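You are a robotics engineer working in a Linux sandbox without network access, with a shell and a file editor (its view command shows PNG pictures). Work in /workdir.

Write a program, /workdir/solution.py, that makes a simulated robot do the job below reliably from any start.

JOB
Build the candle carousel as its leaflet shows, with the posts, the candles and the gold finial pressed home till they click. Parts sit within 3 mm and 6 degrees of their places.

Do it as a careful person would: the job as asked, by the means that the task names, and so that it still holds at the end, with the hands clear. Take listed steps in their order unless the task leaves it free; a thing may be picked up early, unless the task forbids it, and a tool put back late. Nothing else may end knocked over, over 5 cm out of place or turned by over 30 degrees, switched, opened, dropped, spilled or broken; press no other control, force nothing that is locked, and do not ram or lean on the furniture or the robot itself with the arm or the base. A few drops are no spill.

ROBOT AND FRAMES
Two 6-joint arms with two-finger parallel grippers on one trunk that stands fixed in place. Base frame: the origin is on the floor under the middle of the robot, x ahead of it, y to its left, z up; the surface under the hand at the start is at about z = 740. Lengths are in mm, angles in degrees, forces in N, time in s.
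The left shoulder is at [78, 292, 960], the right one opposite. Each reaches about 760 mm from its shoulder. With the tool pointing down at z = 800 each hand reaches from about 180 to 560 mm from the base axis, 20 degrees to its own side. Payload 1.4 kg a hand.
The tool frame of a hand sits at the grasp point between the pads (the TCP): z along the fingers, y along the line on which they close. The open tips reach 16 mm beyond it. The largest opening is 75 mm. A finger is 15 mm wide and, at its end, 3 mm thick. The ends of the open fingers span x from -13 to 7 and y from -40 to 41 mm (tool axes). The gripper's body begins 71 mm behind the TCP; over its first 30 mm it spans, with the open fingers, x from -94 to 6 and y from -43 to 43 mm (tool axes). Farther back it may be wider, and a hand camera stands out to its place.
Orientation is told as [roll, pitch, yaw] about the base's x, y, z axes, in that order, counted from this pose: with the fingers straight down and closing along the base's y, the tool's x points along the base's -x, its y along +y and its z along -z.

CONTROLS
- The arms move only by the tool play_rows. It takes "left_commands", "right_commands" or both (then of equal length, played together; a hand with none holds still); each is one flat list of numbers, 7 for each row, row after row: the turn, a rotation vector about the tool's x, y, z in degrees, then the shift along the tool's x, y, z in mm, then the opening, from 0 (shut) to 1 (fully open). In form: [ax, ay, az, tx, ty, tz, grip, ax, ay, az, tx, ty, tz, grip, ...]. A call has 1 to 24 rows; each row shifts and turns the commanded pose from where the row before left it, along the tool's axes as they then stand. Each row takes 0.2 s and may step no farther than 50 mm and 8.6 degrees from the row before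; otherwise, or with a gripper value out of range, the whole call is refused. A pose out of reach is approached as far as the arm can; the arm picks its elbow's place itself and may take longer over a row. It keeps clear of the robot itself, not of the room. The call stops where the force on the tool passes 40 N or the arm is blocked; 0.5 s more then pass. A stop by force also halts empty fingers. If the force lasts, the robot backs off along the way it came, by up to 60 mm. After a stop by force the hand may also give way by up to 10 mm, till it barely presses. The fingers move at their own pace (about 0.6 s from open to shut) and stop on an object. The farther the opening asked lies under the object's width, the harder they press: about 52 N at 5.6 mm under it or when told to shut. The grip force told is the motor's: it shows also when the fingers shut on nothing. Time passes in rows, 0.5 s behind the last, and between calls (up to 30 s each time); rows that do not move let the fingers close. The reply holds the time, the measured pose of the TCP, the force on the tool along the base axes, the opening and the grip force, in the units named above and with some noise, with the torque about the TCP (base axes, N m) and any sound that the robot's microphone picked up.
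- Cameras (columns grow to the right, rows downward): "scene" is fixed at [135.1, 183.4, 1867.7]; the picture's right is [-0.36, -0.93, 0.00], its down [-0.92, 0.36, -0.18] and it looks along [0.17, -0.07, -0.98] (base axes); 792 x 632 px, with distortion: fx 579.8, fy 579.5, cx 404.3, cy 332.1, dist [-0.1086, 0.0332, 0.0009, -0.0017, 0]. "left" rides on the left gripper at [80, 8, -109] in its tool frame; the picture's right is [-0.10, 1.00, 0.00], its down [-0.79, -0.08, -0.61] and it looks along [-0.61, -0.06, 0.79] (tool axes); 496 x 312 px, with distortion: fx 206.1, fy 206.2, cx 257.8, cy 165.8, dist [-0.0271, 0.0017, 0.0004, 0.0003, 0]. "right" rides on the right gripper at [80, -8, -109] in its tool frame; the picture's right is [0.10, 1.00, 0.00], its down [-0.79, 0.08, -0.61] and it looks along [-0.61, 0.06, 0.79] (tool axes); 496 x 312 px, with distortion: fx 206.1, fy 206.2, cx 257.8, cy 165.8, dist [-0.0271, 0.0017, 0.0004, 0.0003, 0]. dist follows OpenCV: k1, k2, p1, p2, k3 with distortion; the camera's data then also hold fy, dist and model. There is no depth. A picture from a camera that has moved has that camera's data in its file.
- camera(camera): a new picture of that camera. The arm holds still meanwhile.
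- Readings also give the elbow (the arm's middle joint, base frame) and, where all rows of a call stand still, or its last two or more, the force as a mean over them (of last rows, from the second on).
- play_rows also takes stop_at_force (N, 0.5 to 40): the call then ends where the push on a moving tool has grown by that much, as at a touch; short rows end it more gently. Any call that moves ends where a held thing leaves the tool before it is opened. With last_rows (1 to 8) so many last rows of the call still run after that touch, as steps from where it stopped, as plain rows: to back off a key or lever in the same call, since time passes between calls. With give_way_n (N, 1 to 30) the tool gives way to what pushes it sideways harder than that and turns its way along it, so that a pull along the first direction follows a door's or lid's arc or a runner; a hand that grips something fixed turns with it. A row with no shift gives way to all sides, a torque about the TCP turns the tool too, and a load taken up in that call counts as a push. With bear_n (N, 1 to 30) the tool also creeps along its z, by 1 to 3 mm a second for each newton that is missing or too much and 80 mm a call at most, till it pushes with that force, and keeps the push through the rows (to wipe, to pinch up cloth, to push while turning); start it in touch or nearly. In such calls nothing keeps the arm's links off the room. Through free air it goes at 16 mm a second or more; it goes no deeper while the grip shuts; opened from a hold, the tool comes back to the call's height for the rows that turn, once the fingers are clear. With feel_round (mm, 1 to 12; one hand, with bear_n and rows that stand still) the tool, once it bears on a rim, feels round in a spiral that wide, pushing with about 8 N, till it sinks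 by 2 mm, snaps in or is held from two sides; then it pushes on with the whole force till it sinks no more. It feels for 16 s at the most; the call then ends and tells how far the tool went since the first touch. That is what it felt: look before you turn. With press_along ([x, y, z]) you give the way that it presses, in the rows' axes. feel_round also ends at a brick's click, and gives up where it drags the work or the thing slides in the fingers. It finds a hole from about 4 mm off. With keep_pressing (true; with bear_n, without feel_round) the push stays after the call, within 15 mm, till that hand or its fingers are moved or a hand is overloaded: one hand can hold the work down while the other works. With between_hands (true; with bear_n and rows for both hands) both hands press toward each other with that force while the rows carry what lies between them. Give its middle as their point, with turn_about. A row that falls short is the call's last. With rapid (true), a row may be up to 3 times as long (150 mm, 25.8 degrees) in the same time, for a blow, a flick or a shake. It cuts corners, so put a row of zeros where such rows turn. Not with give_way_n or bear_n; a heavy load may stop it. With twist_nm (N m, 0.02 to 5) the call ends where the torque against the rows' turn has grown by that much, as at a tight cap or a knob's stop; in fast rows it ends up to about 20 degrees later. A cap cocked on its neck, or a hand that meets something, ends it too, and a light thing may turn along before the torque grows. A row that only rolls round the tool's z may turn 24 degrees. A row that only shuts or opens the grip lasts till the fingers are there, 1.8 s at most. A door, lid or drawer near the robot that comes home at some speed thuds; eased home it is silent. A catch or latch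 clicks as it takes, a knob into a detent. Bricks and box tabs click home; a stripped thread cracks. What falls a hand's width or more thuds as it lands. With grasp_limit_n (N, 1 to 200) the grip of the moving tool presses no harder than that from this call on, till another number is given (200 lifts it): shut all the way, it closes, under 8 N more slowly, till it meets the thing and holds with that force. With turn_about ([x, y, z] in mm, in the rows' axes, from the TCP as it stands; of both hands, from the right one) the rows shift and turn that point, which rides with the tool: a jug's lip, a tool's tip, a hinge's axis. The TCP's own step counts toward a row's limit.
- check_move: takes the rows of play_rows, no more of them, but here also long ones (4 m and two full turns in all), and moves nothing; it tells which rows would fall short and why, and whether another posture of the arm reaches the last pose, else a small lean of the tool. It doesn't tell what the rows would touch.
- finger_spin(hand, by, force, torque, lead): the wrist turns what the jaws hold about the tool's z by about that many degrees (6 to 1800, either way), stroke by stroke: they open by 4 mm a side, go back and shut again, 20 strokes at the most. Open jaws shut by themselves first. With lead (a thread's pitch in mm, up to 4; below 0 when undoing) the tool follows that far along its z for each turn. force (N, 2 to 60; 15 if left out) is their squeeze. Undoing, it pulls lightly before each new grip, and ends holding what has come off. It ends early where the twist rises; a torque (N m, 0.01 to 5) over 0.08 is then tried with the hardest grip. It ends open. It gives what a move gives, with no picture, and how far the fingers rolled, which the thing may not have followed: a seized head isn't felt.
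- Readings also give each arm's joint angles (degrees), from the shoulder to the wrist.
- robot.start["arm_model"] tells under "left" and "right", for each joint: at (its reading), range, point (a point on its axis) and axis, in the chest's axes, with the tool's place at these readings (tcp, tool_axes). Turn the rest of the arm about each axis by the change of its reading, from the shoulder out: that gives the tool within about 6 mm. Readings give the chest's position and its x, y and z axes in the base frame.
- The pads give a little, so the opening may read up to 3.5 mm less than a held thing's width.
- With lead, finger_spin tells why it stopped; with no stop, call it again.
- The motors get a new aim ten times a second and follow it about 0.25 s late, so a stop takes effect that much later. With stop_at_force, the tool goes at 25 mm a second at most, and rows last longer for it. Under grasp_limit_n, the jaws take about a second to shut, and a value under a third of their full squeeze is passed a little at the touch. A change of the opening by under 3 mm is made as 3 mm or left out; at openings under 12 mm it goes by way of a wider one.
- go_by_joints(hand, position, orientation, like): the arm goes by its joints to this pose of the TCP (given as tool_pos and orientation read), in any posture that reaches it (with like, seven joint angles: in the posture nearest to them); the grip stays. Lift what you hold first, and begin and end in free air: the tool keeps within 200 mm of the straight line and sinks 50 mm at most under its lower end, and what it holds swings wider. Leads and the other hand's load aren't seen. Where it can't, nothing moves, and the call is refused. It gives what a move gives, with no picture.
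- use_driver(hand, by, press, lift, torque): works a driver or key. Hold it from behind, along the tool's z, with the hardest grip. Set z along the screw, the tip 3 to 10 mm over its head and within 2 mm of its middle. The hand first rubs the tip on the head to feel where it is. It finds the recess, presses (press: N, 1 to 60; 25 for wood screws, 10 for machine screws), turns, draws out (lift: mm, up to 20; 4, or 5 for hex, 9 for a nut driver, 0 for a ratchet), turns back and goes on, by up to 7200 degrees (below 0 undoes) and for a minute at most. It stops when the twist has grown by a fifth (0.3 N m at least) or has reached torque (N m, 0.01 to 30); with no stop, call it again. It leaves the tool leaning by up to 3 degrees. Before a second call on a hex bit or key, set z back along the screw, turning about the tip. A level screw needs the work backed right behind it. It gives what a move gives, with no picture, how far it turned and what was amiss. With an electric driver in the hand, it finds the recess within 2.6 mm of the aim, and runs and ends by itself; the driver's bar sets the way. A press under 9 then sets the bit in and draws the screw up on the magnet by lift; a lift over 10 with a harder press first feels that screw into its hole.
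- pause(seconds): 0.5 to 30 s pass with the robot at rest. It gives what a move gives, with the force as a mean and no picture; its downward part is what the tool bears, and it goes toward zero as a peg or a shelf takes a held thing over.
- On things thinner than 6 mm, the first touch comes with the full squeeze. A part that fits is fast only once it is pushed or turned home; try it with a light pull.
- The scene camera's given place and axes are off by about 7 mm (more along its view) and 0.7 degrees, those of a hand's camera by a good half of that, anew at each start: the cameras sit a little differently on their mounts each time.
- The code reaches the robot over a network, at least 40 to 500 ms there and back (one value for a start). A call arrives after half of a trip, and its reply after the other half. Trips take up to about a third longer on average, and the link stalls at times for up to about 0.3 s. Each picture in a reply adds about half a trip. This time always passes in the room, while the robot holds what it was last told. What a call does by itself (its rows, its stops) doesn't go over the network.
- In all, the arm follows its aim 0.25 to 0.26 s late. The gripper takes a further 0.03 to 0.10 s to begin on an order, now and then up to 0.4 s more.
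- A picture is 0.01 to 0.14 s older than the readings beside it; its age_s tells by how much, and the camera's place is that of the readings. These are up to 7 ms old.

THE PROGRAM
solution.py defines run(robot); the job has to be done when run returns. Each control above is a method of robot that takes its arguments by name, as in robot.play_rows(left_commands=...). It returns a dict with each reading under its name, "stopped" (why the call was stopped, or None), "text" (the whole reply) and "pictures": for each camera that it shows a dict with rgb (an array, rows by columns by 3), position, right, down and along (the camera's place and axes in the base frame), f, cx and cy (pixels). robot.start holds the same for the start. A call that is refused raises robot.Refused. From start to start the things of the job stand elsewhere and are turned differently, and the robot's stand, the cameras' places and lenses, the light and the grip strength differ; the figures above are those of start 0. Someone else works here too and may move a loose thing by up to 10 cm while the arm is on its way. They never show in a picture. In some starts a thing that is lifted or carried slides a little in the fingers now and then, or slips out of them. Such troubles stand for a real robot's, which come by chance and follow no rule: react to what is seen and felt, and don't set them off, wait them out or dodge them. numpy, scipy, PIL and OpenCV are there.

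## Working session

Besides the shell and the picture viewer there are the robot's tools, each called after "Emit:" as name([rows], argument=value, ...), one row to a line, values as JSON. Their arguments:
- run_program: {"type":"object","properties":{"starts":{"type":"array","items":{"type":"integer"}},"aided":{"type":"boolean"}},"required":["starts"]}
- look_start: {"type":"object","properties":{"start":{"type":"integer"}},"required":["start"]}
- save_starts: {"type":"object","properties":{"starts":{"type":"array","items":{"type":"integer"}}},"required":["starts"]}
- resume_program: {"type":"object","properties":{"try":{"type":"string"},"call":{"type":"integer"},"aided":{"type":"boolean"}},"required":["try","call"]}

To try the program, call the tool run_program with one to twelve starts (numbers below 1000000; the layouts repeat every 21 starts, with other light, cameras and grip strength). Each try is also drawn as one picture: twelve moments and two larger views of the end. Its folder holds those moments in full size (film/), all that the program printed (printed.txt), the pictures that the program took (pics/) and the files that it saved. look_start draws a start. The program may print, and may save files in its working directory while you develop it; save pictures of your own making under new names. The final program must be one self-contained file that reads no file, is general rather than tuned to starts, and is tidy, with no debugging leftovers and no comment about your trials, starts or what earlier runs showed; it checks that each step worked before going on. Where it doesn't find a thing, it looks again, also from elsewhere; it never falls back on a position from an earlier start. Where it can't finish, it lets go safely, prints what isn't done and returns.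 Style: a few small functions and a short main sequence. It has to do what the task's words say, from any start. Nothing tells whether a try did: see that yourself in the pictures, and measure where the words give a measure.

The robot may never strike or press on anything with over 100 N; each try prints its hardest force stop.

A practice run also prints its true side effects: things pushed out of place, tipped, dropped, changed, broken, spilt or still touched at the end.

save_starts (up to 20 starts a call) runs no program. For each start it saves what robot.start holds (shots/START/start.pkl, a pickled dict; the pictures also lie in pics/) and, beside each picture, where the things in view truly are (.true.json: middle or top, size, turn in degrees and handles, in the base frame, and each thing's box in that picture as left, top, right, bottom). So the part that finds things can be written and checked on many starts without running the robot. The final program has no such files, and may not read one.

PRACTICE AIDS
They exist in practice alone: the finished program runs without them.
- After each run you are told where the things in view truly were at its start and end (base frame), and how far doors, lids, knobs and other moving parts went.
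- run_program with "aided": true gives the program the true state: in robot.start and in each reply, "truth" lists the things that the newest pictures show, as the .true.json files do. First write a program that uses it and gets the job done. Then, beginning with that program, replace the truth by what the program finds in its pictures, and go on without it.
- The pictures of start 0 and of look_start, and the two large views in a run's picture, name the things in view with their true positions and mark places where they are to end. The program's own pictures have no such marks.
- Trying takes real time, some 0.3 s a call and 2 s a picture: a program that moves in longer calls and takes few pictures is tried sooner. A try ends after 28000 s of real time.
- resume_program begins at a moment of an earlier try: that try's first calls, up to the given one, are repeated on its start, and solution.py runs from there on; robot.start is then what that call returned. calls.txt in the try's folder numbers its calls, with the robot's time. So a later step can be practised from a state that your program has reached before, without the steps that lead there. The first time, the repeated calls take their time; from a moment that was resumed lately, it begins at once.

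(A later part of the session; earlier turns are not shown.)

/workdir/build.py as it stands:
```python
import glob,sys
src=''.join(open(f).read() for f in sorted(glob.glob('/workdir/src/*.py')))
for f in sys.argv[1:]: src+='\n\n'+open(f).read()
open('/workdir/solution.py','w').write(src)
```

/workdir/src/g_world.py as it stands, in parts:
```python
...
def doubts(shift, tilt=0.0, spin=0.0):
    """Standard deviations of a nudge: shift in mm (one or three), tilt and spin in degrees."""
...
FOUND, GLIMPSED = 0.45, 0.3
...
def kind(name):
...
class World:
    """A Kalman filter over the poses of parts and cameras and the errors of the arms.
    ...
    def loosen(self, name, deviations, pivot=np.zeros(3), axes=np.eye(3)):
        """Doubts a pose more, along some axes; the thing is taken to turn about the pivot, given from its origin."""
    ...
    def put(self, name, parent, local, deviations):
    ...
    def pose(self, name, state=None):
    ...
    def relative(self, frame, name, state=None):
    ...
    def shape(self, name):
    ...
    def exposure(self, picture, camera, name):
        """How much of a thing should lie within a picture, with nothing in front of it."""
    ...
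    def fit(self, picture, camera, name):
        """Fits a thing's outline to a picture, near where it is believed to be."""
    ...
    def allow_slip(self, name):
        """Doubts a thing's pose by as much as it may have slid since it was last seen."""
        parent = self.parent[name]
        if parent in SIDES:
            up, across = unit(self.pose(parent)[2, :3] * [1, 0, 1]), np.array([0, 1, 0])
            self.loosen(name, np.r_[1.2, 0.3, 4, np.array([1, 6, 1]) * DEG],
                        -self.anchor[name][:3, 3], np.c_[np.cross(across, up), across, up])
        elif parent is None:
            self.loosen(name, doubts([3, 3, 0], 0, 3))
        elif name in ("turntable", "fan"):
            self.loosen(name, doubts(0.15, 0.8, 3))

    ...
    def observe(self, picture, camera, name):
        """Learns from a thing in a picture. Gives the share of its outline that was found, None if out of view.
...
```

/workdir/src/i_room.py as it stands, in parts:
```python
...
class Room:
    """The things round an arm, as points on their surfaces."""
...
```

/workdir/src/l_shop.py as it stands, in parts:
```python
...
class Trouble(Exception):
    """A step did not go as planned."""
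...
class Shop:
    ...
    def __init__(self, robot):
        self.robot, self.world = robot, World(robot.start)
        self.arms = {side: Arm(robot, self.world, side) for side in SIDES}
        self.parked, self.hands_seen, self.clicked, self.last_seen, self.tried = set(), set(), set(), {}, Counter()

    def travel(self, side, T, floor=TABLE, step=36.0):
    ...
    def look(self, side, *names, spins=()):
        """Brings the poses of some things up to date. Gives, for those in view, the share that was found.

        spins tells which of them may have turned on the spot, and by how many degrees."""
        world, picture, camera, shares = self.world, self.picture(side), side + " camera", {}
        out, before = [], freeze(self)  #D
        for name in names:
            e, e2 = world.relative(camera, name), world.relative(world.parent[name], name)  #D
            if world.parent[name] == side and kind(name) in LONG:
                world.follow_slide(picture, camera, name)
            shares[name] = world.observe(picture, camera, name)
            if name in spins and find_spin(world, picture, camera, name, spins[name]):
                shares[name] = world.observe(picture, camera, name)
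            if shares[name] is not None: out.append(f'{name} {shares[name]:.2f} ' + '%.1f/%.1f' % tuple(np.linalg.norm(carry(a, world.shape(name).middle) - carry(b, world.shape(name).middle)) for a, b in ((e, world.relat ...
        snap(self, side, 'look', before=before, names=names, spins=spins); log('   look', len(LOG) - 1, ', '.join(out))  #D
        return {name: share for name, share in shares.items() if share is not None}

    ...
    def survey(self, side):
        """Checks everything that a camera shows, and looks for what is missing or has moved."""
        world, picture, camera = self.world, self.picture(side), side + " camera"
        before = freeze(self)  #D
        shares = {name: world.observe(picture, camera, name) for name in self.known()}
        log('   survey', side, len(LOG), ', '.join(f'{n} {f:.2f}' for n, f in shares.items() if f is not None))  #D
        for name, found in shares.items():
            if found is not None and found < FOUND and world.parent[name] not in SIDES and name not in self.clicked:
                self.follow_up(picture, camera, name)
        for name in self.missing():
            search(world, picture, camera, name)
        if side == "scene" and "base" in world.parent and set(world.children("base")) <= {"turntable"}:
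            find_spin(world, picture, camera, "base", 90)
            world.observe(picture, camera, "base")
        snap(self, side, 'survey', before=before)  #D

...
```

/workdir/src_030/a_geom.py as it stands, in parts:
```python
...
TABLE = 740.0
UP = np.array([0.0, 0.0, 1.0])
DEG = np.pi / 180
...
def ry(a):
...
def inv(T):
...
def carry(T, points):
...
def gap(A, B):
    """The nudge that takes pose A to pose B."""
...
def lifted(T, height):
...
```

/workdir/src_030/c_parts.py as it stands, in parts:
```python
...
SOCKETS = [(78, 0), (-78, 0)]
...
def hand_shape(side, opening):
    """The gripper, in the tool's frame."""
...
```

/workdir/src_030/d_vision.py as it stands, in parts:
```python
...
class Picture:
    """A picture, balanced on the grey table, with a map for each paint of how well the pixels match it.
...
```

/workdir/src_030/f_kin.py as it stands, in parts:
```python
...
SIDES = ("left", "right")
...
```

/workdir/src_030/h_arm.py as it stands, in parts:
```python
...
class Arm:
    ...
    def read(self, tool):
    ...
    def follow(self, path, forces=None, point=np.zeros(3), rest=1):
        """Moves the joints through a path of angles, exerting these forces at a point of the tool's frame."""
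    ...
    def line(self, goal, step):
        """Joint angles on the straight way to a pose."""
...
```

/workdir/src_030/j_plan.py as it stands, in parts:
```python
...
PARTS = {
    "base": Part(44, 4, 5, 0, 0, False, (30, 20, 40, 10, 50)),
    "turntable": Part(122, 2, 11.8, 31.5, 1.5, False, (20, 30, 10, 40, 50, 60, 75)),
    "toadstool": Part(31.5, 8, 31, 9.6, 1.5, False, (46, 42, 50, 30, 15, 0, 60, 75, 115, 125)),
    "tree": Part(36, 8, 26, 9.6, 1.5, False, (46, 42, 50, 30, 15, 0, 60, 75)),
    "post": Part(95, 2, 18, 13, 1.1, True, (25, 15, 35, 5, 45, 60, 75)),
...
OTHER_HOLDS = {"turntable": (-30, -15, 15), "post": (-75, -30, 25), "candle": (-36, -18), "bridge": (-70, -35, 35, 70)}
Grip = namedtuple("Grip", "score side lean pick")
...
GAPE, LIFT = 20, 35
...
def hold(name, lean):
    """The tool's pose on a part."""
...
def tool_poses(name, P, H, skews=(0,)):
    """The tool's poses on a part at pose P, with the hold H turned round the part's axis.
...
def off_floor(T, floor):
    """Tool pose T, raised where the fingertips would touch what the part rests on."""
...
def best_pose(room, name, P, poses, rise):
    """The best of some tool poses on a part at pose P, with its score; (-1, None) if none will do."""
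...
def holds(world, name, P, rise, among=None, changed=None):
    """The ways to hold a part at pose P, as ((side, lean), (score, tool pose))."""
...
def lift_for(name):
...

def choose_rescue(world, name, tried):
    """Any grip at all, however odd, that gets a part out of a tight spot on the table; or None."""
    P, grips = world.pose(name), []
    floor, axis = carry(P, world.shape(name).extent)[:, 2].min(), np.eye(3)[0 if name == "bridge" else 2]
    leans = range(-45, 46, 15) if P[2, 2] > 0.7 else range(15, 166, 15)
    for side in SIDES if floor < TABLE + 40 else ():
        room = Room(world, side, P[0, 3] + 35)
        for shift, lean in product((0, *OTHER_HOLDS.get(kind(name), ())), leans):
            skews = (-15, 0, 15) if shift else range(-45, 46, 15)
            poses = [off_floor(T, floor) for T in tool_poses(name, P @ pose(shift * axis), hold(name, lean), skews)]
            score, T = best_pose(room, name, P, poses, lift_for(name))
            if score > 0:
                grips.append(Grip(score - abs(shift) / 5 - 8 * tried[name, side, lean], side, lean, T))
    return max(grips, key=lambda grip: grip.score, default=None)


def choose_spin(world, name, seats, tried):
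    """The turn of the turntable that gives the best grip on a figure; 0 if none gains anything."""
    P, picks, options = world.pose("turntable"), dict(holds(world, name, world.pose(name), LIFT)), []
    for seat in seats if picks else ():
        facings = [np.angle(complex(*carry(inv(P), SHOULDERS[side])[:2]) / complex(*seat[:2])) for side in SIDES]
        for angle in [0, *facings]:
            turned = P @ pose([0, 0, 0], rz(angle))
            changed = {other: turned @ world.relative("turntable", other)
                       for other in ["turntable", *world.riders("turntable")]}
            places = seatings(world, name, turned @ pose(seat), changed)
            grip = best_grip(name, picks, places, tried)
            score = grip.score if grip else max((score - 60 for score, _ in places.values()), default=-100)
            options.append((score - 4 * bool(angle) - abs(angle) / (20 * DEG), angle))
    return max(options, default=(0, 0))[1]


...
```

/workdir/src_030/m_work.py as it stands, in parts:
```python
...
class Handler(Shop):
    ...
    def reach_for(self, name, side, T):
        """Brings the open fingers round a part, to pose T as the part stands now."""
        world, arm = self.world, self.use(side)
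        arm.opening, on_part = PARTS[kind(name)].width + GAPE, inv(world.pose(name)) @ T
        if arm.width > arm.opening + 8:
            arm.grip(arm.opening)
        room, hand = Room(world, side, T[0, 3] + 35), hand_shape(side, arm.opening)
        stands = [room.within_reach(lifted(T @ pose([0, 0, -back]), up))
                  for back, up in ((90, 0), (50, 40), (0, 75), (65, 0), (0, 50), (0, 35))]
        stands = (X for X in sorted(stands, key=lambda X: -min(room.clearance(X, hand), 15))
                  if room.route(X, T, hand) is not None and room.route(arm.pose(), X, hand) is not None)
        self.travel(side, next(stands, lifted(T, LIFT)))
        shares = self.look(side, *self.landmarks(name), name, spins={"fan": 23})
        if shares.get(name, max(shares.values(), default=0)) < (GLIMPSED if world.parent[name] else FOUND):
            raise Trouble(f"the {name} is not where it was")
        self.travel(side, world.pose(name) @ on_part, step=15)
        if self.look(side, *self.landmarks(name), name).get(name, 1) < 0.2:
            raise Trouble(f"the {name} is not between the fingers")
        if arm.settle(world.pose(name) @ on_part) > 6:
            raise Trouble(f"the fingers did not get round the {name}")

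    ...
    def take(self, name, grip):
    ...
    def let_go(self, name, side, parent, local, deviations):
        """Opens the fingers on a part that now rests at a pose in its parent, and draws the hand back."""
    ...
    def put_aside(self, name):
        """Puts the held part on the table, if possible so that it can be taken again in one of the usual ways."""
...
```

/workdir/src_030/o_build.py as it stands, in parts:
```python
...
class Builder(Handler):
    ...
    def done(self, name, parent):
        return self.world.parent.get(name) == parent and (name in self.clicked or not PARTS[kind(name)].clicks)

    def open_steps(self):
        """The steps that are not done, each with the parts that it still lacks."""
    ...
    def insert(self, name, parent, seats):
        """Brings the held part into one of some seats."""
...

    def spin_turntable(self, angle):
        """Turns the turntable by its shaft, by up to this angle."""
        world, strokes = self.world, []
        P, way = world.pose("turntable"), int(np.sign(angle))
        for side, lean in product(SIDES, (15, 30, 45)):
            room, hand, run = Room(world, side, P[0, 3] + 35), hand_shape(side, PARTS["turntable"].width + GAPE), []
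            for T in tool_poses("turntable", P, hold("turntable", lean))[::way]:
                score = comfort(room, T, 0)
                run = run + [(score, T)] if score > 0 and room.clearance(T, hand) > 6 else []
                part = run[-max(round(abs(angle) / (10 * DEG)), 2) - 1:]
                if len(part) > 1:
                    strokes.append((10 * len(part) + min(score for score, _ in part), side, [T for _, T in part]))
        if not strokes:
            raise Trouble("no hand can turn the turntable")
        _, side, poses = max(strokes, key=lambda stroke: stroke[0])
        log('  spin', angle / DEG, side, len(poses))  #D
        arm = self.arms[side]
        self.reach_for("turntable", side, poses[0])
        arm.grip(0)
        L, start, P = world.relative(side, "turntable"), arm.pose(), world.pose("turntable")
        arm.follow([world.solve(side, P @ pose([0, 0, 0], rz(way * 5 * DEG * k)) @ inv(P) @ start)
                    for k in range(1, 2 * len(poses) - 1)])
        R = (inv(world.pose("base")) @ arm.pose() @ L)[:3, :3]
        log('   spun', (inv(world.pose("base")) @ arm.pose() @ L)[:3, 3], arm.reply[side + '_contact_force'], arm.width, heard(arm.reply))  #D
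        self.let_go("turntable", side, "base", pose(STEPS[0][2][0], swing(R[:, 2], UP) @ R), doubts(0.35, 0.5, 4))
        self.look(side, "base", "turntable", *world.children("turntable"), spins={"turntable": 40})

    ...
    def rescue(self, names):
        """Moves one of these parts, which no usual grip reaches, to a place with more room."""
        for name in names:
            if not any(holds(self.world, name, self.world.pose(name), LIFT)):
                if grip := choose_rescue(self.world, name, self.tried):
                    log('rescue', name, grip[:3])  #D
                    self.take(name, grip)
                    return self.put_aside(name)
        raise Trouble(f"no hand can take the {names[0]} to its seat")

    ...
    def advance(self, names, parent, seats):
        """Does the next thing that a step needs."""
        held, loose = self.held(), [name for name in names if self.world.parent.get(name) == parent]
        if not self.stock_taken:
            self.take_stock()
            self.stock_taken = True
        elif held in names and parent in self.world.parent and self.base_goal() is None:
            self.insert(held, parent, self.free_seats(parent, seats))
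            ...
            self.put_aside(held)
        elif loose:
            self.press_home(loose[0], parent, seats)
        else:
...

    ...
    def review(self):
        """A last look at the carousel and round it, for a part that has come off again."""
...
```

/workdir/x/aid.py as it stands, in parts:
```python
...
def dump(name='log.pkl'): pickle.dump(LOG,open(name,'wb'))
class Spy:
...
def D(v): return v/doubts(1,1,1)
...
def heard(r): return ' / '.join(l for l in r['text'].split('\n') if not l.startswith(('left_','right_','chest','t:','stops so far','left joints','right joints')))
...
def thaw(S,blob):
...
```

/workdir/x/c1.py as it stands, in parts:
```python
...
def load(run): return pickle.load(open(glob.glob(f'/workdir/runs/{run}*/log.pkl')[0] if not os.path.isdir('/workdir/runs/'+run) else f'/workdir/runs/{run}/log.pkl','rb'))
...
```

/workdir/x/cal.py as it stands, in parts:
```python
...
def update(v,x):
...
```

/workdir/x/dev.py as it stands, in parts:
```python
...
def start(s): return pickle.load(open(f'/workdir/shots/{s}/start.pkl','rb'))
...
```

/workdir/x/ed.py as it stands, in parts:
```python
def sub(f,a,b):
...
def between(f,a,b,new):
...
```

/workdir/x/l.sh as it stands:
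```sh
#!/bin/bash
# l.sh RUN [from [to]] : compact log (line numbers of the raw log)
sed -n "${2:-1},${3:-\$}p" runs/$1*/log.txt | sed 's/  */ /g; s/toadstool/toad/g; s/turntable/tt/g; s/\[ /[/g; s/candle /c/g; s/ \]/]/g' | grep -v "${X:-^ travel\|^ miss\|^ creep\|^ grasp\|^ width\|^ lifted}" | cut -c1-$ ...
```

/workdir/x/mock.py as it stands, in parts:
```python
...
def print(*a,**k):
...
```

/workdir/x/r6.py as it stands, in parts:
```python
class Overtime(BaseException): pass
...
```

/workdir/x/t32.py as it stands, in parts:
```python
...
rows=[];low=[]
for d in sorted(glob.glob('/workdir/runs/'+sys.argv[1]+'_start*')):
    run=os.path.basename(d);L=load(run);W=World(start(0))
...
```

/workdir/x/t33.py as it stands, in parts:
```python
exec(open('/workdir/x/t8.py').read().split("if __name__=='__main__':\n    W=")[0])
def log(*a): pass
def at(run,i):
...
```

View /workdir/v/s2.png

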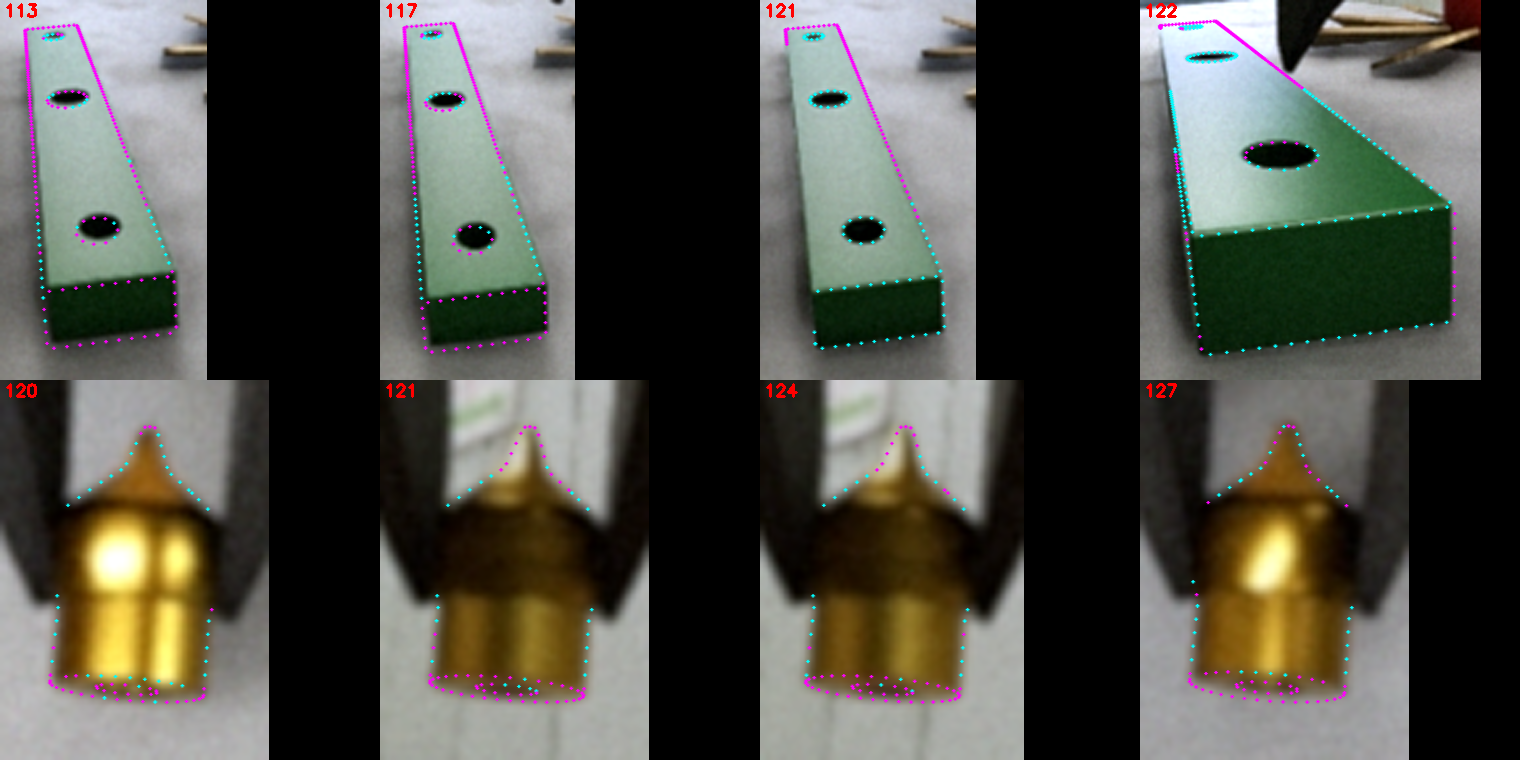

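```bash
cd /workdir && X="^ miss\|^ creep\|^ width\|^ travel\|^ search" W=150 x/l.sh 030_start224 143 197; f=runs/030_start228/log.txt; n=$(grep -n "^candle 4" $f | head -1 | cut -d: -f1); m=$(grep -n "seated candle 4" $f | tail -1 | cut -d: -f1); X="^ miss\|^ creep\|^ grasp\|^ width\|^ travel\|^ look" W=110 x/l.sh 030_start228 $n $m
```

```text
toad 1 92 right 50 t 229.1
 look 31 toad 1 0.83 1.0/0.1
 look 32 toad 1 0.00 0.0/0.0
TROUBLE the toad 1 is not between the fingers 
 survey right 33 base 0.90, bridge 1.00, toad 1 0.00, finial 0.25
 survey scene 34 base 0.93, block 0.88, fan 1.00, bridge 1.00, toad 1 0.96, finial 0.65, tt 0.58, post 1 0.63, post 2 0.43, c1 0.67, c2 0.54, c3 0.55,
 spin of base 0 0.46 next 0.12
 survey scene 35 base 0.94, block 0.89, fan 0.99, bridge 1.00, toad 1 0.96, finial 0.65, tt 0.59, post 1 0.63, post 2 0.43, c1 0.67, c2 0.54, c3 0.55,
 spin of base 0 0.46 next 0.13
 survey left 36 base 0.78, block 1.00, tt 0.65, toad 2 0.50, tree 0.82
toad 1 None t 293.0
 spin -111.69061572292561 left 12
 look 37 base 0.86 1.4/0.0, toad 2 0.70 0.1/0.0, tree 0.61 0.0/0.0, tt 0.61 0.4/0.0
 look 38 base 0.83 0.6/0.0, toad 2 0.85 0.1/0.0, tree 0.79 0.2/0.2, tt 0.63 0.2/0.0
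 grasp err [-0.9 0.14 -1.87]
 spun [-0.21 0.83 26.35] [-6.7, 3.2, -2.8] 10.7 
 spin of tt 0 0.68 next 0.16
 look 39 base 0.83 0.9/0.0, tt 0.65 0.1/0.1, toad 2 0.71 0.5/0.1, tree 0.70 0.2/0.1
 survey scene 40 base 0.93, block 0.92, fan 0.98, bridge 0.99, tt 0.49, post 1 0.59, post 2 0.48, c1 0.74, c2 0.55, c3 0.57, c4 0.63, toad 2 0.75
 spin of base 0 0.50 next 0.18
 survey left 41 base 0.78, block 1.00, tt 0.70, toad 2 0.62, tree 0.79
toad 1 None t 330.9
relay (np.float64(98.11747198098877), 'left', 75) [375.2 215.2 748.8] [0.69 0.69 0.22]
 look 42 toad 1 0.90 0.8/0.5
 look 43 toad 1 0.76 0.6/0.1
 grasp err [2.05 0.88 0.58]
 lifted 29.3 askew 0 
 look 44 toad 1 0.67 0.5/0.5
 in hand [0.01 0.14 0.49 -0.02 -0.02 0.08]
 look 45 toad 1 0.73 0.4/0.3
 look 46 toad 1 0.83 6.3/3.2
 survey scene 47 base 0.93, block 0.93, fan 0.99, bridge 1.00, toad 1 0.92, finial 0.65, tt 0.58, post 1 0.59, post 2 0.48, c1 0.62, c2 0.54, c3 0.61,
 spin of base 0 0.47 next 0.10
 survey left 48 base 0.77, block 0.97, bridge 0.73, tt 0.53, post 1 0.88, post 2 0.87, c3 1.00, c4 1.00, toad 2 0.44
 spin of tt 0 0.53 next 0.28
toad 1 105 left 46 t 361.5
c4 109 right 33 t 600.5
 lifted 12.9 askew 0 
 in hand [0.1 0.16 0.39 -0.08 -0.33 0.06]
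 try c4 (-0.5, 0) 72
 hover [2.8 0.32 18.3] tilt 0.8 F [-1. -0. 1.] t 632.6 
 drop [0.37 0.1 8.85] tilt 0.4 F [-2. -1. 2.] t 641.0 
 sink [-0.38 -0.5 4.05] tilt 0.0 F [1. 0. 2.] t 643.1 
 sink [-0.09 -0.51 -0.08] tilt 0.0 F [-2. -1. 4.] t 644.5 
 in [-5.41 2.49 2.5] tilt 7.9 F [-2. -2. -0.] t 645.6 
 MISS [-5.41 2.49 2.5] tilt 7.9 F [-2. -2. -0.] t 645.6 
 try c4 (-2.2, 0) 72
 hover [0.17 0.42 16.3] tilt 0.8 F [-3. -2. 0.] t 654.7 
 drop [-1.48 -0.16 8.65] tilt 0.3 F [-2. -1. 1.] t 668.2 
 sink [0.97 0.3 8.61] tilt 0.7 F [0. 1. 6.] t 669.6 
 sink [0.98 0.3 8.2] tilt 0.8 F [-1. -2. 7.] t 671.8 
 MISS [0.98 0.3 8.2] tilt 0.8 F [-1. -2. 7.] t 671.8 
 try c4 (-1, 0) 72
 hover [-0.44 -0.38 15.19] tilt 0.3 F [-0. -1. 2.] t 679.8 
 MISS [-9.59 3.27 16.19] tilt 10.8 F [-0. -1. 2.] t 679.8 
 try c4 (1.8, 0) 72
 hover [5.03 -0.3 19.25] tilt 1.1 F [-1. -2. -0.] t 688.1 
 drop [3.68 -0.32 11.41] tilt 0.9 F [-0. -0. 2.] t 694.7 
 sink [4.87 -0.63 10.87] tilt 0.7 F [-4. -4. 2.] t 696.6 
 sink [6.4 -0.19 10.31] tilt 1.0 F [-2. -2. 7.] t 699.1 
 MISS [6.4 -0.19 10.31] tilt 1.0 F [-2. -2. 7.] t 699.1 
 try c4 (-3, 0) 72
 hover [-1.16 -0.43 16.36] tilt 0.6 F [-0. 0. 2.] t 706.9 
 drop [-1.58 -0.38 9.37] tilt 0.3 F [-2. -3. 2.] t 709.4 
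 sink [-0.33 -0.33 9.04] tilt 0.6 F [1. 2. 7.] t 710.8 
 sink [-0.35 -0.25 8.55] tilt 0.6 F [-1. -1. 7.] t 713.1 
 MISS [-0.35 -0.25 8.55] tilt 0.6 F [-1. -1. 7.] t 713.1 
TROUBLE the c4 did not go into its seat 
 survey right 110 base 0.82, bridge 0.91, finial 0.43, tt 0.80, post 1 0.92, post 2 0.85, c1 0.84, c2 0.97, c3
 search finial 0.68 None [364.54 211.73 750.92]
 survey scene 111 base 0.89, block 0.98, fan 0.87, bridge 0.99, finial 0.65, tt 0.72, post 1 0.67, c3 0.56, tr
 try c4 (-0.5, 0) 72
 hover [0.73 -0.42 14.17] tilt 0.5 F [0. 1. 2.] t 725.8 
 drop [-1.57 -0.38 7.13] tilt 0.1 F [-2. -4. 1.] t 728.2 
 sink [-0.57 -0.47 4.2] tilt 0.1 F [-0. -1. 1.] t 729.7 
 sink [-1.08 -0.51 0.59] tilt 0.1 F [-1. -1. 2.] t 731.2 
 in [0.04 -0.25 1.71] tilt 0.1 F [1. 3. 0.] t 732.2 
 press 8 [-2.67 0.01 -0.65] tilt 0.4 F [0. 0. 6.] t 734.4 
 press 15 [-3.8 0.76 -2.51] tilt 0.7 F [-0. -0. 12.] t 735.8 
 press 22 [-4.95 1.15 -4.57] tilt 0.9 F [-0. 0. 18.] t 737.3 heard: snap
 seated c4 [0. -0.17 0. -0.2 0.19 0.01] clicked True True
```

```bash
cd /workdir && f=runs/030_start228/log.txt; n=$(grep -n "^candle 4" $f | head -1 | cut -d: -f1); sed -n "$n,\$p" $f | grep "look\|try\|MISS" | head -34 | sed 's/.*look \([0-9]*\).*candle 4/\1 c4/' | cut -c1-40 | tr '\n' ';'; python3 x/c1.py 030_start228 candle_4,base 86 100 | cut -c1-150
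```

```text
88 c4 0.96 0.5/0.3;89 c4 0.91 0.2/0.1;90 c4 0.98 0.4/0.4;  try candle 4 (-0.5, 0) 72;91 c4 0.79 0.1/0.1;92 c4 0.84 0.1/0.1;93 c4 0.69 0.1/0.1;94 c4 0.50 2.3/2.3;    MISS [-5.41  2.49  2.5 ] tilt 7.9  F;95 c4 0.84 1.4/1.4;  try candle 4 (-2.2, 0) 72;96 c4 0.92 1.2/1.2;97 c4 0.82 0.1/0.1;98 c4 0.79 0.1/0.1;    MISS [0.98 0.3  8.2 ] tilt 0.8  F [-;99 c4 0.77 0.2/0.2;  try candle 4 (-1, 0) 72;100 c4 0.80 0.0/0.0;101 c4 0.84 3.8/3.8;    MISS [-9.59  3.27 16.19] tilt 10.8  ;102 c4 0.71 3.3/3.3;  try candle 4 (1.8, 0) 72;103 c4 0.82 0.2/0.2;104 c4 0.83 0.2/0.2;105 c4 0.91 0.1/0.1;    MISS [ 6.4  -0.19 10.31] tilt 1.0  F;106 c4 0.86 0.1/0.1;  try candle 4 (-3, 0) 72;107 c4 0.77 0.1/0.1;108 c4 0.70 0.0/0.0;    MISS [-0.35 -0.25  8.55] tilt 0.6  F;109 c4 0.77 0.0/0.0;  try candle 4 (-0.5, 0) 72;112 c4 0.75 0.0/0.0;86 cand [ 0.2  2.4 -0.5] [632.0, -128.0, 778.0] y-95 t0 | base [-0.1  3.3  0.6] [480.0, 42.0, 768.0] y-88 t0
87 cand [-2.   1.3 -0.5] [632.0, -128.0, 778.0] y-95 t0 | base [-2.9  1.5  0.6] [480.0, 42.0, 768.0] y-88 t0
88 cand [-2.1  1.3 -0.2] [632.0, -128.0, 778.0] y-95 t0 | base [-2.9  1.6  0.6] [480.0, 42.0, 768.0] y-88 t0
89 cand [-2.   1.3 -0.3] [632.0, -128.0, 778.0] y-95 t0 | base [-2.8  1.6  0.6] [480.0, 42.0, 768.0] y-88 t0
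90 cand [-1.8  1.8  1.3] [630.0, -129.0, 809.0] y-95 t1 | base [-2.8  1.6  0.6] [480.0, 42.0, 768.0] y-88 t0
91 cand [-1.6  1.9 -0.1] [414.0, 99.0, 827.0] y-75 t0 | base [-2.1  2.5  0.6] [480.0, 42.0, 768.0] y-88 t0
92 cand [-1.4  1.9 -0.5] [417.0, 100.0, 813.0] y-75 t1 | base [-2.   2.5  0.6] [480.0, 42.0, 768.0] y-88 t0
93 cand [-2.   2.4 -0.1] [418.0, 100.0, 812.0] y-75 t1 | base [-2.   2.5  0.5] [480.0, 42.0, 768.0] y-88 t0
94 cand [-4.   2.1  1.4] [416.0, 98.0, 794.0] y-75 t0 | base [-1.9  2.5  0.5] [480.0, 42.0, 768.0] y-88 t0
95 cand [-2.6  2.7  1.3] [417.0, 98.0, 815.0] y-75 t0 | base [-1.9  2.5  0.6] [480.0, 42.0, 768.0] y-88 t0
96 cand [-1.4  2.1 -0.5] [416.0, 100.0, 824.0] y-65 t3 | base [-1.4  2.8  0.6] [480.0, 42.0, 768.0] y-88 t0
97 cand [-0.6  2.7 -0.1] [415.0, 98.0, 811.0] y-64 t1 | base [-1.4  2.8  0.5] [480.0, 42.0, 768.0] y-88 t0
98 cand [-1.2  2.7  0. ] [417.0, 99.0, 814.0] y-64 t1 | base [-1.4  2.9  0.5] [480.0, 42.0, 768.0] y-88 t0
99 cand [-1.2  2.5 -0.4] [416.0, 98.0, 821.0] y-64 t0 | base [-1.4  2.9  0.6] [480.0, 42.0, 768.0] y-88 t0
100 cand [-2.   3.  -0.1] [416.0, 98.0, 827.0] y-74 t1 | base [-1.9  2.6  0.6] [480.0, 42.0, 768.0] y-88 t0
```

```bash
cd /workdir && python3 x/ov.py 030_start228 candle_4 93 94 100 101 && cp v/s.png v/s1.png && python3 x/pics.py 030_start228:94 030_start228:98 030_start228:101 && python3 - <<'E'
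import cv2,numpy as np
a=cv2.imread('/workdir/v/s1.png');b=cv2.imread('/workdir/v/s.png');w=max(a.shape[1],b.shape[1])
p=lambda x:np.pad(x,((0,0),(0,w-x.shape[1]),(0,0)))
cv2.imwrite('/workdir/v/s2.png',np.vstack([p(a),p(b)]))
E
```

```text
(no output)
```

View /workdir/v/s2.png

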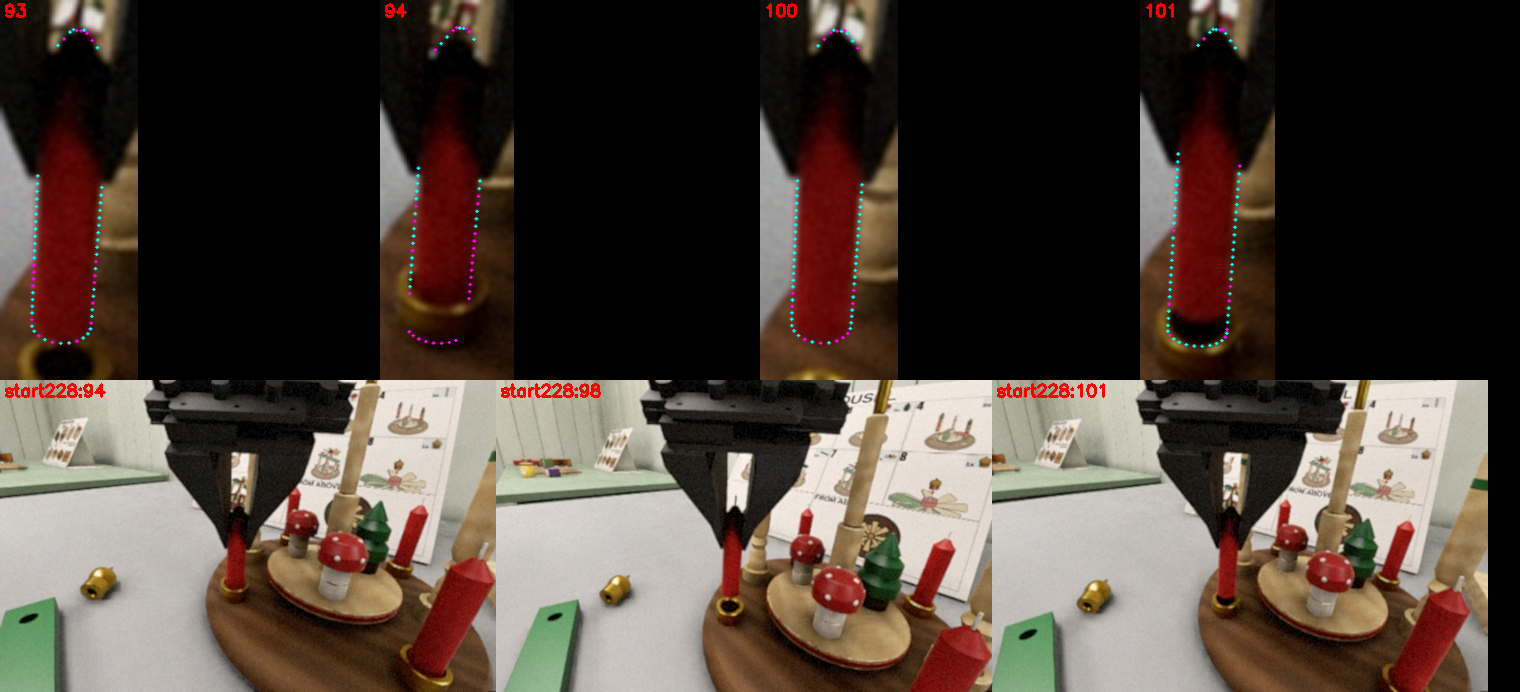

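```bash
cd /workdir && cat > x/t34.py <<'E'
# can a bridge that rests on top of one peg be told from a seated one?
exec(open('/workdir/x/t33.py').read().split("if __name__=='__main__':\n  for")[0])
def hyp(W,pic,cam):
    out=[];A=W.anchor['bridge'];st=W.state.copy();cov=W.covariance.copy()
    for end in (0,78,-78):
        piv=pose([-end,0,0])
        W.put('bridge','base',pose([0,0,150])@piv@pose([0,0,0],ry(-np.sign(end)*6.2*DEG))@inv(piv),doubts(.5,.5,.3))
        if end: W.loosen('bridge',doubts(.5,.5,2.5),np.array([-end,0,0]))
        f=W.fit(pic,cam,'bridge');out.append(f[3] if f else -1)
        if f and end: out.append(gap(W.anchor['bridge'],inv(W.relative(cam,'base'))@f[0])[5]/DEG)
    return out
for d in sorted(glob.glob('/workdir/runs/'+sys.argv[1]+'_start*')):
    run=os.path.basename(d);L=load(run);W=World(start(0));o=[]
    for i,e in enumerate(L):
        if e['side']=='scene' or e['tag']!='survey' or e['parents'].get('bridge')!='base': continue
        Wv,A,rest=pickle.loads(e['before']);vars(W).update(Wv)
        for s in SIDES: W.hands[s]=hand_shape(s,round(A[s]['width']*4)/4)
        if W.parent.get('bridge')!='base': continue
        pic=Picture(e['pic'],list(e['tints']));cam=e['side']+' camera'
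        for n in ('base','post 1','post 2','turntable','fan'):
            if n in W.parent: W.observe(pic,cam,n)
        x=W.exposure(pic,cam,'bridge')
        if x>.25: o.append('%d x%.1f %s'%(i,x,' '.join('%.2f'%v for v in hyp(W,pic,cam))))
    print(run[-8:],' | '.join(o[-3:]),flush=True)
E
(python3 x/t34.py 030 > v/a.txt 2>&1 & python3 x/t34.py 027 > v/b.txt 2>&1; wait); cat v/a.txt v/b.txt | cut -c1-200
```

```text
start100 140 x0.5 0.96 0.11 1.36 0.42 -1.84 | 152 x0.6 0.76 0.73 6.57 0.23 -1.08
start104 117 x0.3 -1.00 -1.00 0.55 0.65 | 142 x0.4 0.61 0.49 -3.65 0.29 1.55
start106 145 x0.7 0.85 0.58 -8.77 0.47 6.30
start110 129 x0.5 0.66 0.23 -1.12 0.36 -0.16
start221 119 x0.3 0.97 0.40 -0.47 0.08 -0.54 | 125 x0.4 0.87 0.22 1.08 0.08 0.16 | 145 x0.4 0.73 0.27 0.41 0.56 -6.62
start222 104 x0.5 0.99 0.04 0.19 0.44 -2.03 | 126 x0.4 0.63 0.43 -4.97 0.33 4.83
start223 221 x0.6 0.88 0.82 -3.29 0.65 3.65 | 224 x0.5 0.76 0.45 -4.37 0.54 3.91 | 229 x0.4 0.80 0.35 -3.47 0.58 0.85
start224 124 x0.4 0.95 0.56 -1.10 -1.00 | 131 x0.5 0.00 0.07 -0.99 0.01 0.43 | 151 x0.5 0.43 0.36 -2.29 0.87 3.21
start227 128 x0.6 0.98 0.03 -0.46 0.38 -0.63 | 140 x0.6 0.64 0.31 0.91 0.42 5.00
start228 148 x0.7 0.71 0.38 -3.71 0.54 6.17
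start229 132 x0.4 0.64 0.40 -2.75 0.25 -2.91
start235 141 x0.6 0.71 0.31 1.11 0.55 5.91
_start19 138 x0.4 0.70 0.48 -4.55 0.20 -3.99
start205 131 x0.5 0.94 0.13 0.54 0.37 -0.29 | 153 x0.5 0.69 0.26 -4.27 0.46 -2.21
start206 151 x0.6 0.98 0.21 1.14 0.28 -0.61 | 163 x0.5 0.48 0.23 0.21 0.38 2.20
_start21 128 x0.6 0.59 0.47 5.69 0.26 3.83
start212 111 x0.6 0.96 0.46 -0.64 0.07 -0.39 | 123 x0.5 0.61 0.39 -2.85 0.15 -4.35
start214 134 x0.3 1.00 0.54 -0.26 0.14 -0.04 | 146 x0.5 0.64 0.41 -4.41 0.18 -2.99
start215 
start218 118 x0.5 0.95 0.37 0.56 0.46 -2.21 | 130 x0.4 0.71 0.16 -4.48 0.51 -4.17
_start25 140 x0.6 0.76 0.40 0.96 0.61 5.87
_start26 132 x0.5 0.70 0.39 -0.15 0.30 -1.73
_start59 141 x0.6 1.00 0.08 0.25 0.18 0.27 | 154 x0.7 0.83 0.18 -1.08 0.54 9.00
_start62 127 x0.4 0.63 0.15 -1.19 0.47 -6.23
```

```bash
cd /workdir && python3 - <<'E'
import sys;sys.path.insert(0,'x')
from ed import *
open('/workdir/src/k_find.py','a').write('''

def bridge_seat(end):
    """The bridge's pose on the base: at home (0), or with one end (1 or -1) lying on top of its peg."""
    R, hinge = ry(-6.2 * end * DEG), -end * np.r_[SOCKETS[0], 0]
    return pose(hinge - R @ hinge + 150 * UP, R)


def lifted_end(world):
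    return round(9 * world.anchor["bridge"][2, 0])


def find_lifted_end(world, picture, camera):
    """Finds whether an end of the mounted bridge lies on top of its peg, if a picture clearly says so."""
    def assume(end):
        world.put("bridge", "base", bridge_seat(end), doubts(0.5, 0.5, 0.3))
        world.loosen("bridge", doubts(0, 0, 2.5 * abs(end)), -end * np.r_[SOCKETS[0], 0])
        fit = world.fit(picture, camera, "bridge")
        return fit[3] if fit else 0

    before = lifted_end(world)
    assume(max((0, 1, -1), key=lambda end: max(assume(end) + 0.2, 0.65) if end == before else assume(end)))
    world.observe(picture, camera, "bridge")
    log('   lifted end', before, lifted_end(world))  #D
''')
sub('l_shop','''        for name, found in shares.items():
            if found is not None and found < FOUND''','''        if side != "scene" and world.parent.get("bridge") == "base" and (shares["bridge"] or 0) < 0.65 \\
                and shares["base"] and shares["base"] >= FOUND and world.exposure(picture, camera, "bridge") > 0.35:
            find_lifted_end(world, picture, camera)
        for name, found in shares.items():
            if found is not None and found < FOUND''')
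sub('o_build','''        return self.world.parent.get(name) == parent and (name in self.clicked or not PARTS[kind(name)].clicks)
''','''        if self.world.parent.get(name) != parent:
            return False
        return not lifted_end(self.world) if name == "bridge" else name in self.clicked or not PARTS[kind(name)].clicks
''')
sub('o_build','''    def spin_turntable(self, angle):''','''    def lower_bridge(self):
        """Takes the end of the bridge that lies on top of its peg, brings its hole over the peg and lowers it."""
        world, end = self.world, lifted_end(self.world)
        grip = choose_odd_grip(world, "bridge", [86 * end], 10, self.tried)
        if grip is None:
            raise Trouble("no hand can take the lifted end of the bridge")
        log('lower bridge', end, grip[:3])  #D
        self.tried["bridge", grip.side, grip.lean] += 1
        self.reach_for("bridge", grip.side, grip.pick)
        arm, L = self.arms[grip.side], world.relative(grip.side, "bridge")
        arm.grip(0)
        for stop in (bridge_seat(end), lifted(bridge_seat(0), -4)):
            arm.follow(arm.line(world.pose("base") @ stop @ inv(L), 2))
            log('   lowered', D(gap(bridge_seat(0), inv(world.pose("base")) @ arm.pose() @ L)), arm.reply[grip.side + '_contact_force'], arm.width, heard(arm.reply))  #D
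        self.let_go("bridge", grip.side, "base", bridge_seat(0), doubts(0.5, 0.5, 0.3))
        self.review()

    def spin_turntable(self, angle):''')
sub('o_build','''        elif loose:
            self.press_home''','''        elif loose == ["bridge"]:
            self.lower_bridge()
        elif loose:
            self.press_home''')
between('o_build','''        for name in names:
            if not any(holds(self.world, name, self.world.pose(name), LIFT)):''','''        raise Trouble(f"no hand can take the {names[0]} to its seat")''','''        for name in names:
            P, shifts = self.world.pose(name), (0, *OTHER_HOLDS.get(kind(name), ()))
            if P[2, 3] < TABLE + 60 and not any(holds(self.world, name, P, LIFT)):
                if grip := choose_odd_grip(self.world, name, shifts, lift_for(name), self.tried):
                    log('rescue', name, grip[:3])  #D
                    self.take(name, grip)
                    return self.put_aside(name)
''')
between('j_plan','def choose_rescue(','def choose_spin(','''def choose_odd_grip(world, name, shifts, rise, tried):
    """The best grip at any lean, shifted along a part from the usual place by one of some lengths; or None."""
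    P, grips = world.pose(name), []
    floor, axis = carry(P, world.shape(name).extent)[:, 2].min(), np.eye(3)[0 if name == "bridge" else 2]
    for side in SIDES:
        room = Room(world, side, P[0, 3] + 35)
        for shift, lean in product(shifts, range(-45, 46, 15) if P[2, 2] > 0.7 else range(15, 166, 15)):
            skews = (-15, 0, 15) if shift else range(-45, 46, 15)
            poses = [off_floor(T, floor) for T in tool_poses(name, P @ pose(shift * axis), hold(name, lean), skews)]
            score, T = best_pose(room, name, P, poses, rise)
            if score > 0:
                grips.append(Grip(score - abs(shift) / 5 - 8 * tried[name, side, lean], side, lean, T))
    return max(grips, key=lambda grip: grip.score, default=None)


''')
sub('m_work','''        if shares.get(name, max(shares.values(), default=0)) < (GLIMPSED if world.parent[name] else FOUND):
            raise Trouble''','''        least = GLIMPSED if world.parent[name] or name in self.faint else FOUND
        if shares.get(name, max(shares.values(), default=0)) < least:
            if shares.get(name, 0) >= GLIMPSED:
                self.faint.add(name)
            raise Trouble''')
sub('l_shop','''        self.parked, self.hands_seen, self.clicked, self.last_seen, self.tried = set(), set(), set(), {}, Counter()
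''','''        self.parked, self.hands_seen, self.clicked, self.faint = set(), set(), set(), set()
        self.last_seen, self.tried = {}, Counter()
''')
E
grep -l thaw x/*.py; cat > x/t35.py <<'E'
exec(open('/workdir/x/t33.py').read().split("if __name__=='__main__':\n  for")[0])
for d in sorted(glob.glob('/workdir/runs/'+sys.argv[1]+'_start*')):
    run=os.path.basename(d);e,W,pic,cam=at(run,-1);o=[]
    if W.parent.get('bridge')!='base': continue
    for end in (1,-1):
        W.put('bridge','base',bridge_seat(end),doubts(.5));assert lifted_end(W)==end
        g=choose_odd_grip(W,'bridge',[86*end],10,Counter());o.append((carry(W.pose('bridge'),[86*end,0,0]).round(),g and (round(g[0]),*g[1:3])))
    print(run[-8:],o)
E
python3 x/t35.py 030; python3 x/t35.py 027
```

```text
x/aid.py
start100 [(array([491., 121., 908.]), (49, 'left', 30)), (array([549., -39., 908.]), None)]
start104 [(array([428.,  65., 908.]), (50, 'right', 45)), (array([457., 233., 908.]), (37, 'left', -15))]
start106 [(array([496.,  32., 908.]), (42, 'right', 45)), (array([481., 201., 908.]), (40, 'left', 45))]
start110 [(array([487., -79., 908.]), (50, 'left', 30)), (array([422.,  78., 908.]), (51, 'left', 30))]
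start221 [(array([465., 147., 908.]), (46, 'left', 45)), (array([460., -23., 908.]), (49, 'right', 45))]
start222 [(array([480.,  35., 908.]), (48, 'left', 30)), (array([464., 204., 908.]), (47, 'left', 30))]
start223 [(array([524., -93., 908.]), None), (array([476.,  70., 908.]), (49, 'left', 45))]
start224 [(array([457., -33., 908.]), (51, 'left', 30)), (array([379., 118., 908.]), (50, 'left', 45))]
start227 [(array([ 497., -171.,  908.]), (50, 'right', 30)), (array([578., -21., 908.]), None)]
start228 [(array([480., -42., 908.]), (48, 'right', 45)), (array([473., 128., 908.]), (47, 'left', 45))]
start229 [(array([442., 100., 908.]), (50, 'right', 45)), (array([434., 270., 908.]), (43, 'left', -30))]
start235 [(array([489., -57., 908.]), (48, 'right', 45)), (array([485., 113., 908.]), (48, 'left', 45))]
_start19 [(array([467., 119., 908.]), (50, 'left', 15)), (array([422., 283., 908.]), (48, 'left', 30))]
start205 [(array([476., 105., 908.]), (50, 'left', 30)), (array([540., -52., 908.]), None)]
start206 [(array([ 480., -158.,  908.]), (51, 'right', 30)), (array([604., -42., 908.]), None)]
_start21 [(array([545., 192., 908.]), (51, 'left', 15)), (array([375., 188., 908.]), (51, 'left', 30))]
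start212 [(array([482., -49., 908.]), (49, 'right', 45)), (array([492., 121., 908.]), (47, 'left', 45))]
start214 [(array([497., -56., 908.]), (48, 'right', 45)), (array([491., 114., 908.]), (47, 'left', 45))]
start215 [(array([490., -85., 908.]), (44, 'left', 30)), (array([431.,  74., 908.]), (51, 'left', 30))]
start218 [(array([464., 302., 908.]), (48, 'left', 30)), (array([529., 144., 908.]), (48, 'left', 30))]
_start25 [(array([502., -57., 908.]), (47, 'right', 45)), (array([496., 113., 908.]), (47, 'left', 45))]
_start26 [(array([427.,  76., 908.]), (51, 'left', 30)), (array([491., -82., 908.]), (50, 'left', 30))]
_start59 [(array([ 496., -176.,  908.]), (50, 'right', 30)), (array([578., -28., 908.]), None)]
_start62 [(array([451., 247., 908.]), (38, 'left', 0)), (array([421.,  80., 908.]), (50, 'right', 45))]
```

```bash
cd /workdir && cat mk.py && cat > x/mkres.py <<'E'
# mkres.py RUN idx 'code' : dev solution that goes on from a logged state
import sys,pickle,subprocess,zlib
e=pickle.load(open(f'/workdir/runs/{sys.argv[1]}/log.pkl','rb'))[int(sys.argv[2])]
open('/workdir/x/_res.py','w').write(f'''class Overtime(BaseException): pass
import zlib
BLOB=zlib.decompress({zlib.compress(e['before'])!r})
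def run(robot):
    try:
        spy=Spy(robot);spy.Refused=robot.Refused
        builder=object.__new__(Builder);builder.robot=spy;builder.world=object.__new__(World);builder.world.hands={{}}
        builder.arms={{s:object.__new__(Arm) for s in SIDES}};builder.faint=set();thaw(builder,BLOB);r=spy.pause(seconds=.5)
        for a in builder.arms.values(): a.robot=spy;a.world=builder.world;a.reply=r
        {sys.argv[3]}
        print('OPEN',[n for s in builder.open_steps() for n in s[0]])
    except Overtime: print('OVERTIME')
    except Exception:
        import traceback;traceback.print_exc(file=sys.stdout)
    finally: dump()
''')
subprocess.run(['python3','/workdir/mk.py','x/_res.py']);print('call',e['call'])
E
python3 x/mkres.py 030_start224 152 'builder.review();builder.build();builder.clear_hands()'; tail -2 runs/030_start224/calls.txt
```

```text
import sys,json,subprocess,glob
# mk.py runfile [start ...]: builds solution.py with the aids; TRUTH from the saved start of that layout
args=sys.argv[1:];extra=['x/aid.py']
if len(args)>1:
    th={}
    for s in (int(args[1])%21,int(args[1])%21+21):
        for f in glob.glob(f'shots/{s}/pics/000_*.true.json'):
            for t in json.load(open(f))['things']: th[(t['name'],tuple(t['centre']))]={k:t[k] for k in('name','centre','yaw','tilt')}
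    open('x/_truth.py','w').write('TRUTH='+repr(list(th.values()))+'\n');extra.append('x/_truth.py');print(len(th),'things')
subprocess.run(['python3','build.py']+extra+[args[0]])
call 491
490 1035.2 s play_rows
491 1035.3 s camera
```

Emit:
resume_program(try="030_start224", call=491, aided=true)

```text
start 224: the program ran to its end; ended at 1124 s after 29 calls; force stops 0; side effects: none; picture: runs/031_start224/film.png
truly, at the start (base frame, mm): carousel base middle [456.0, 72.0, 768.0], turned 95.0 degrees; carousel turntable middle [502.0, 338.0, 829.0], turned 92.0 degrees; wooden fir tree middle [476.0, 451.0, 771.0], turned 98.0 degrees; wooden toadstool middle [266.0, 297.0, 763.0], turned 92.0 degrees; wooden toadstool middle [349.0, 260.0, 763.0], turned 128.0 degrees; green bridge middle [246.0, 160.0, 747.0], turned -84.0 degrees; carousel fan wheel middle [243.0, -207.0, 752.0], turned 19.0 degrees; turned post middle [497.0, -169.0, 818.0], turned -70.0 degrees; turned post middle [518.0, -225.0, 818.0], turned -70.0 degrees; red carousel candle middle [420.0, -134.0, 778.0], turned -70.0 degrees; red carousel candle middle [441.0, -190.0, 778.0], turned -70.0 degrees; red carousel candle middle [462.0, -246.0, 778.0], turned -70.0 degrees; red carousel candle middle [477.0, -113.0, 778.0], turned -70.0 degrees; gold finial middle [273.0, 348.0, 751.0], turned -108.0 degrees; drilled storage block middle [469.0, -180.0, 751.0], turned -70.0 degrees
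truly, at the end (base frame, mm): carousel base middle [418.0, 46.0, 768.0], turned 118.0 degrees; carousel turntable middle [417.0, 46.0, 855.0], turned -23.0 degrees; wooden fir tree middle [450.0, 50.0, 805.0], turned -71.0 degrees; wooden toadstool middle [398.0, 73.0, 797.0], turned -22.0 degrees; wooden toadstool middle [404.0, 16.0, 797.0], turned 91.0 degrees; green bridge middle [418.0, 45.0, 897.0], turned -62.0 degrees; carousel fan wheel middle [417.0, 46.0, 923.0], turned 112.0 degrees; turned post middle [381.0, 115.0, 833.0], turned -18.0 degrees; turned post middle [454.0, -23.0, 833.0], turned -26.0 degrees; red carousel candle middle [500.0, 24.0, 793.0], turned -80.0 degrees; red carousel candle middle [336.0, 68.0, 793.0], turned -24.0 degrees; red carousel candle middle [390.0, -35.0, 793.0], turned 13.0 degrees; red carousel candle middle [445.0, 126.0, 793.0], turned -88.0 degrees; gold finial middle [417.0, 46.0, 953.0], turned 119.0 degrees
OPEN []
```

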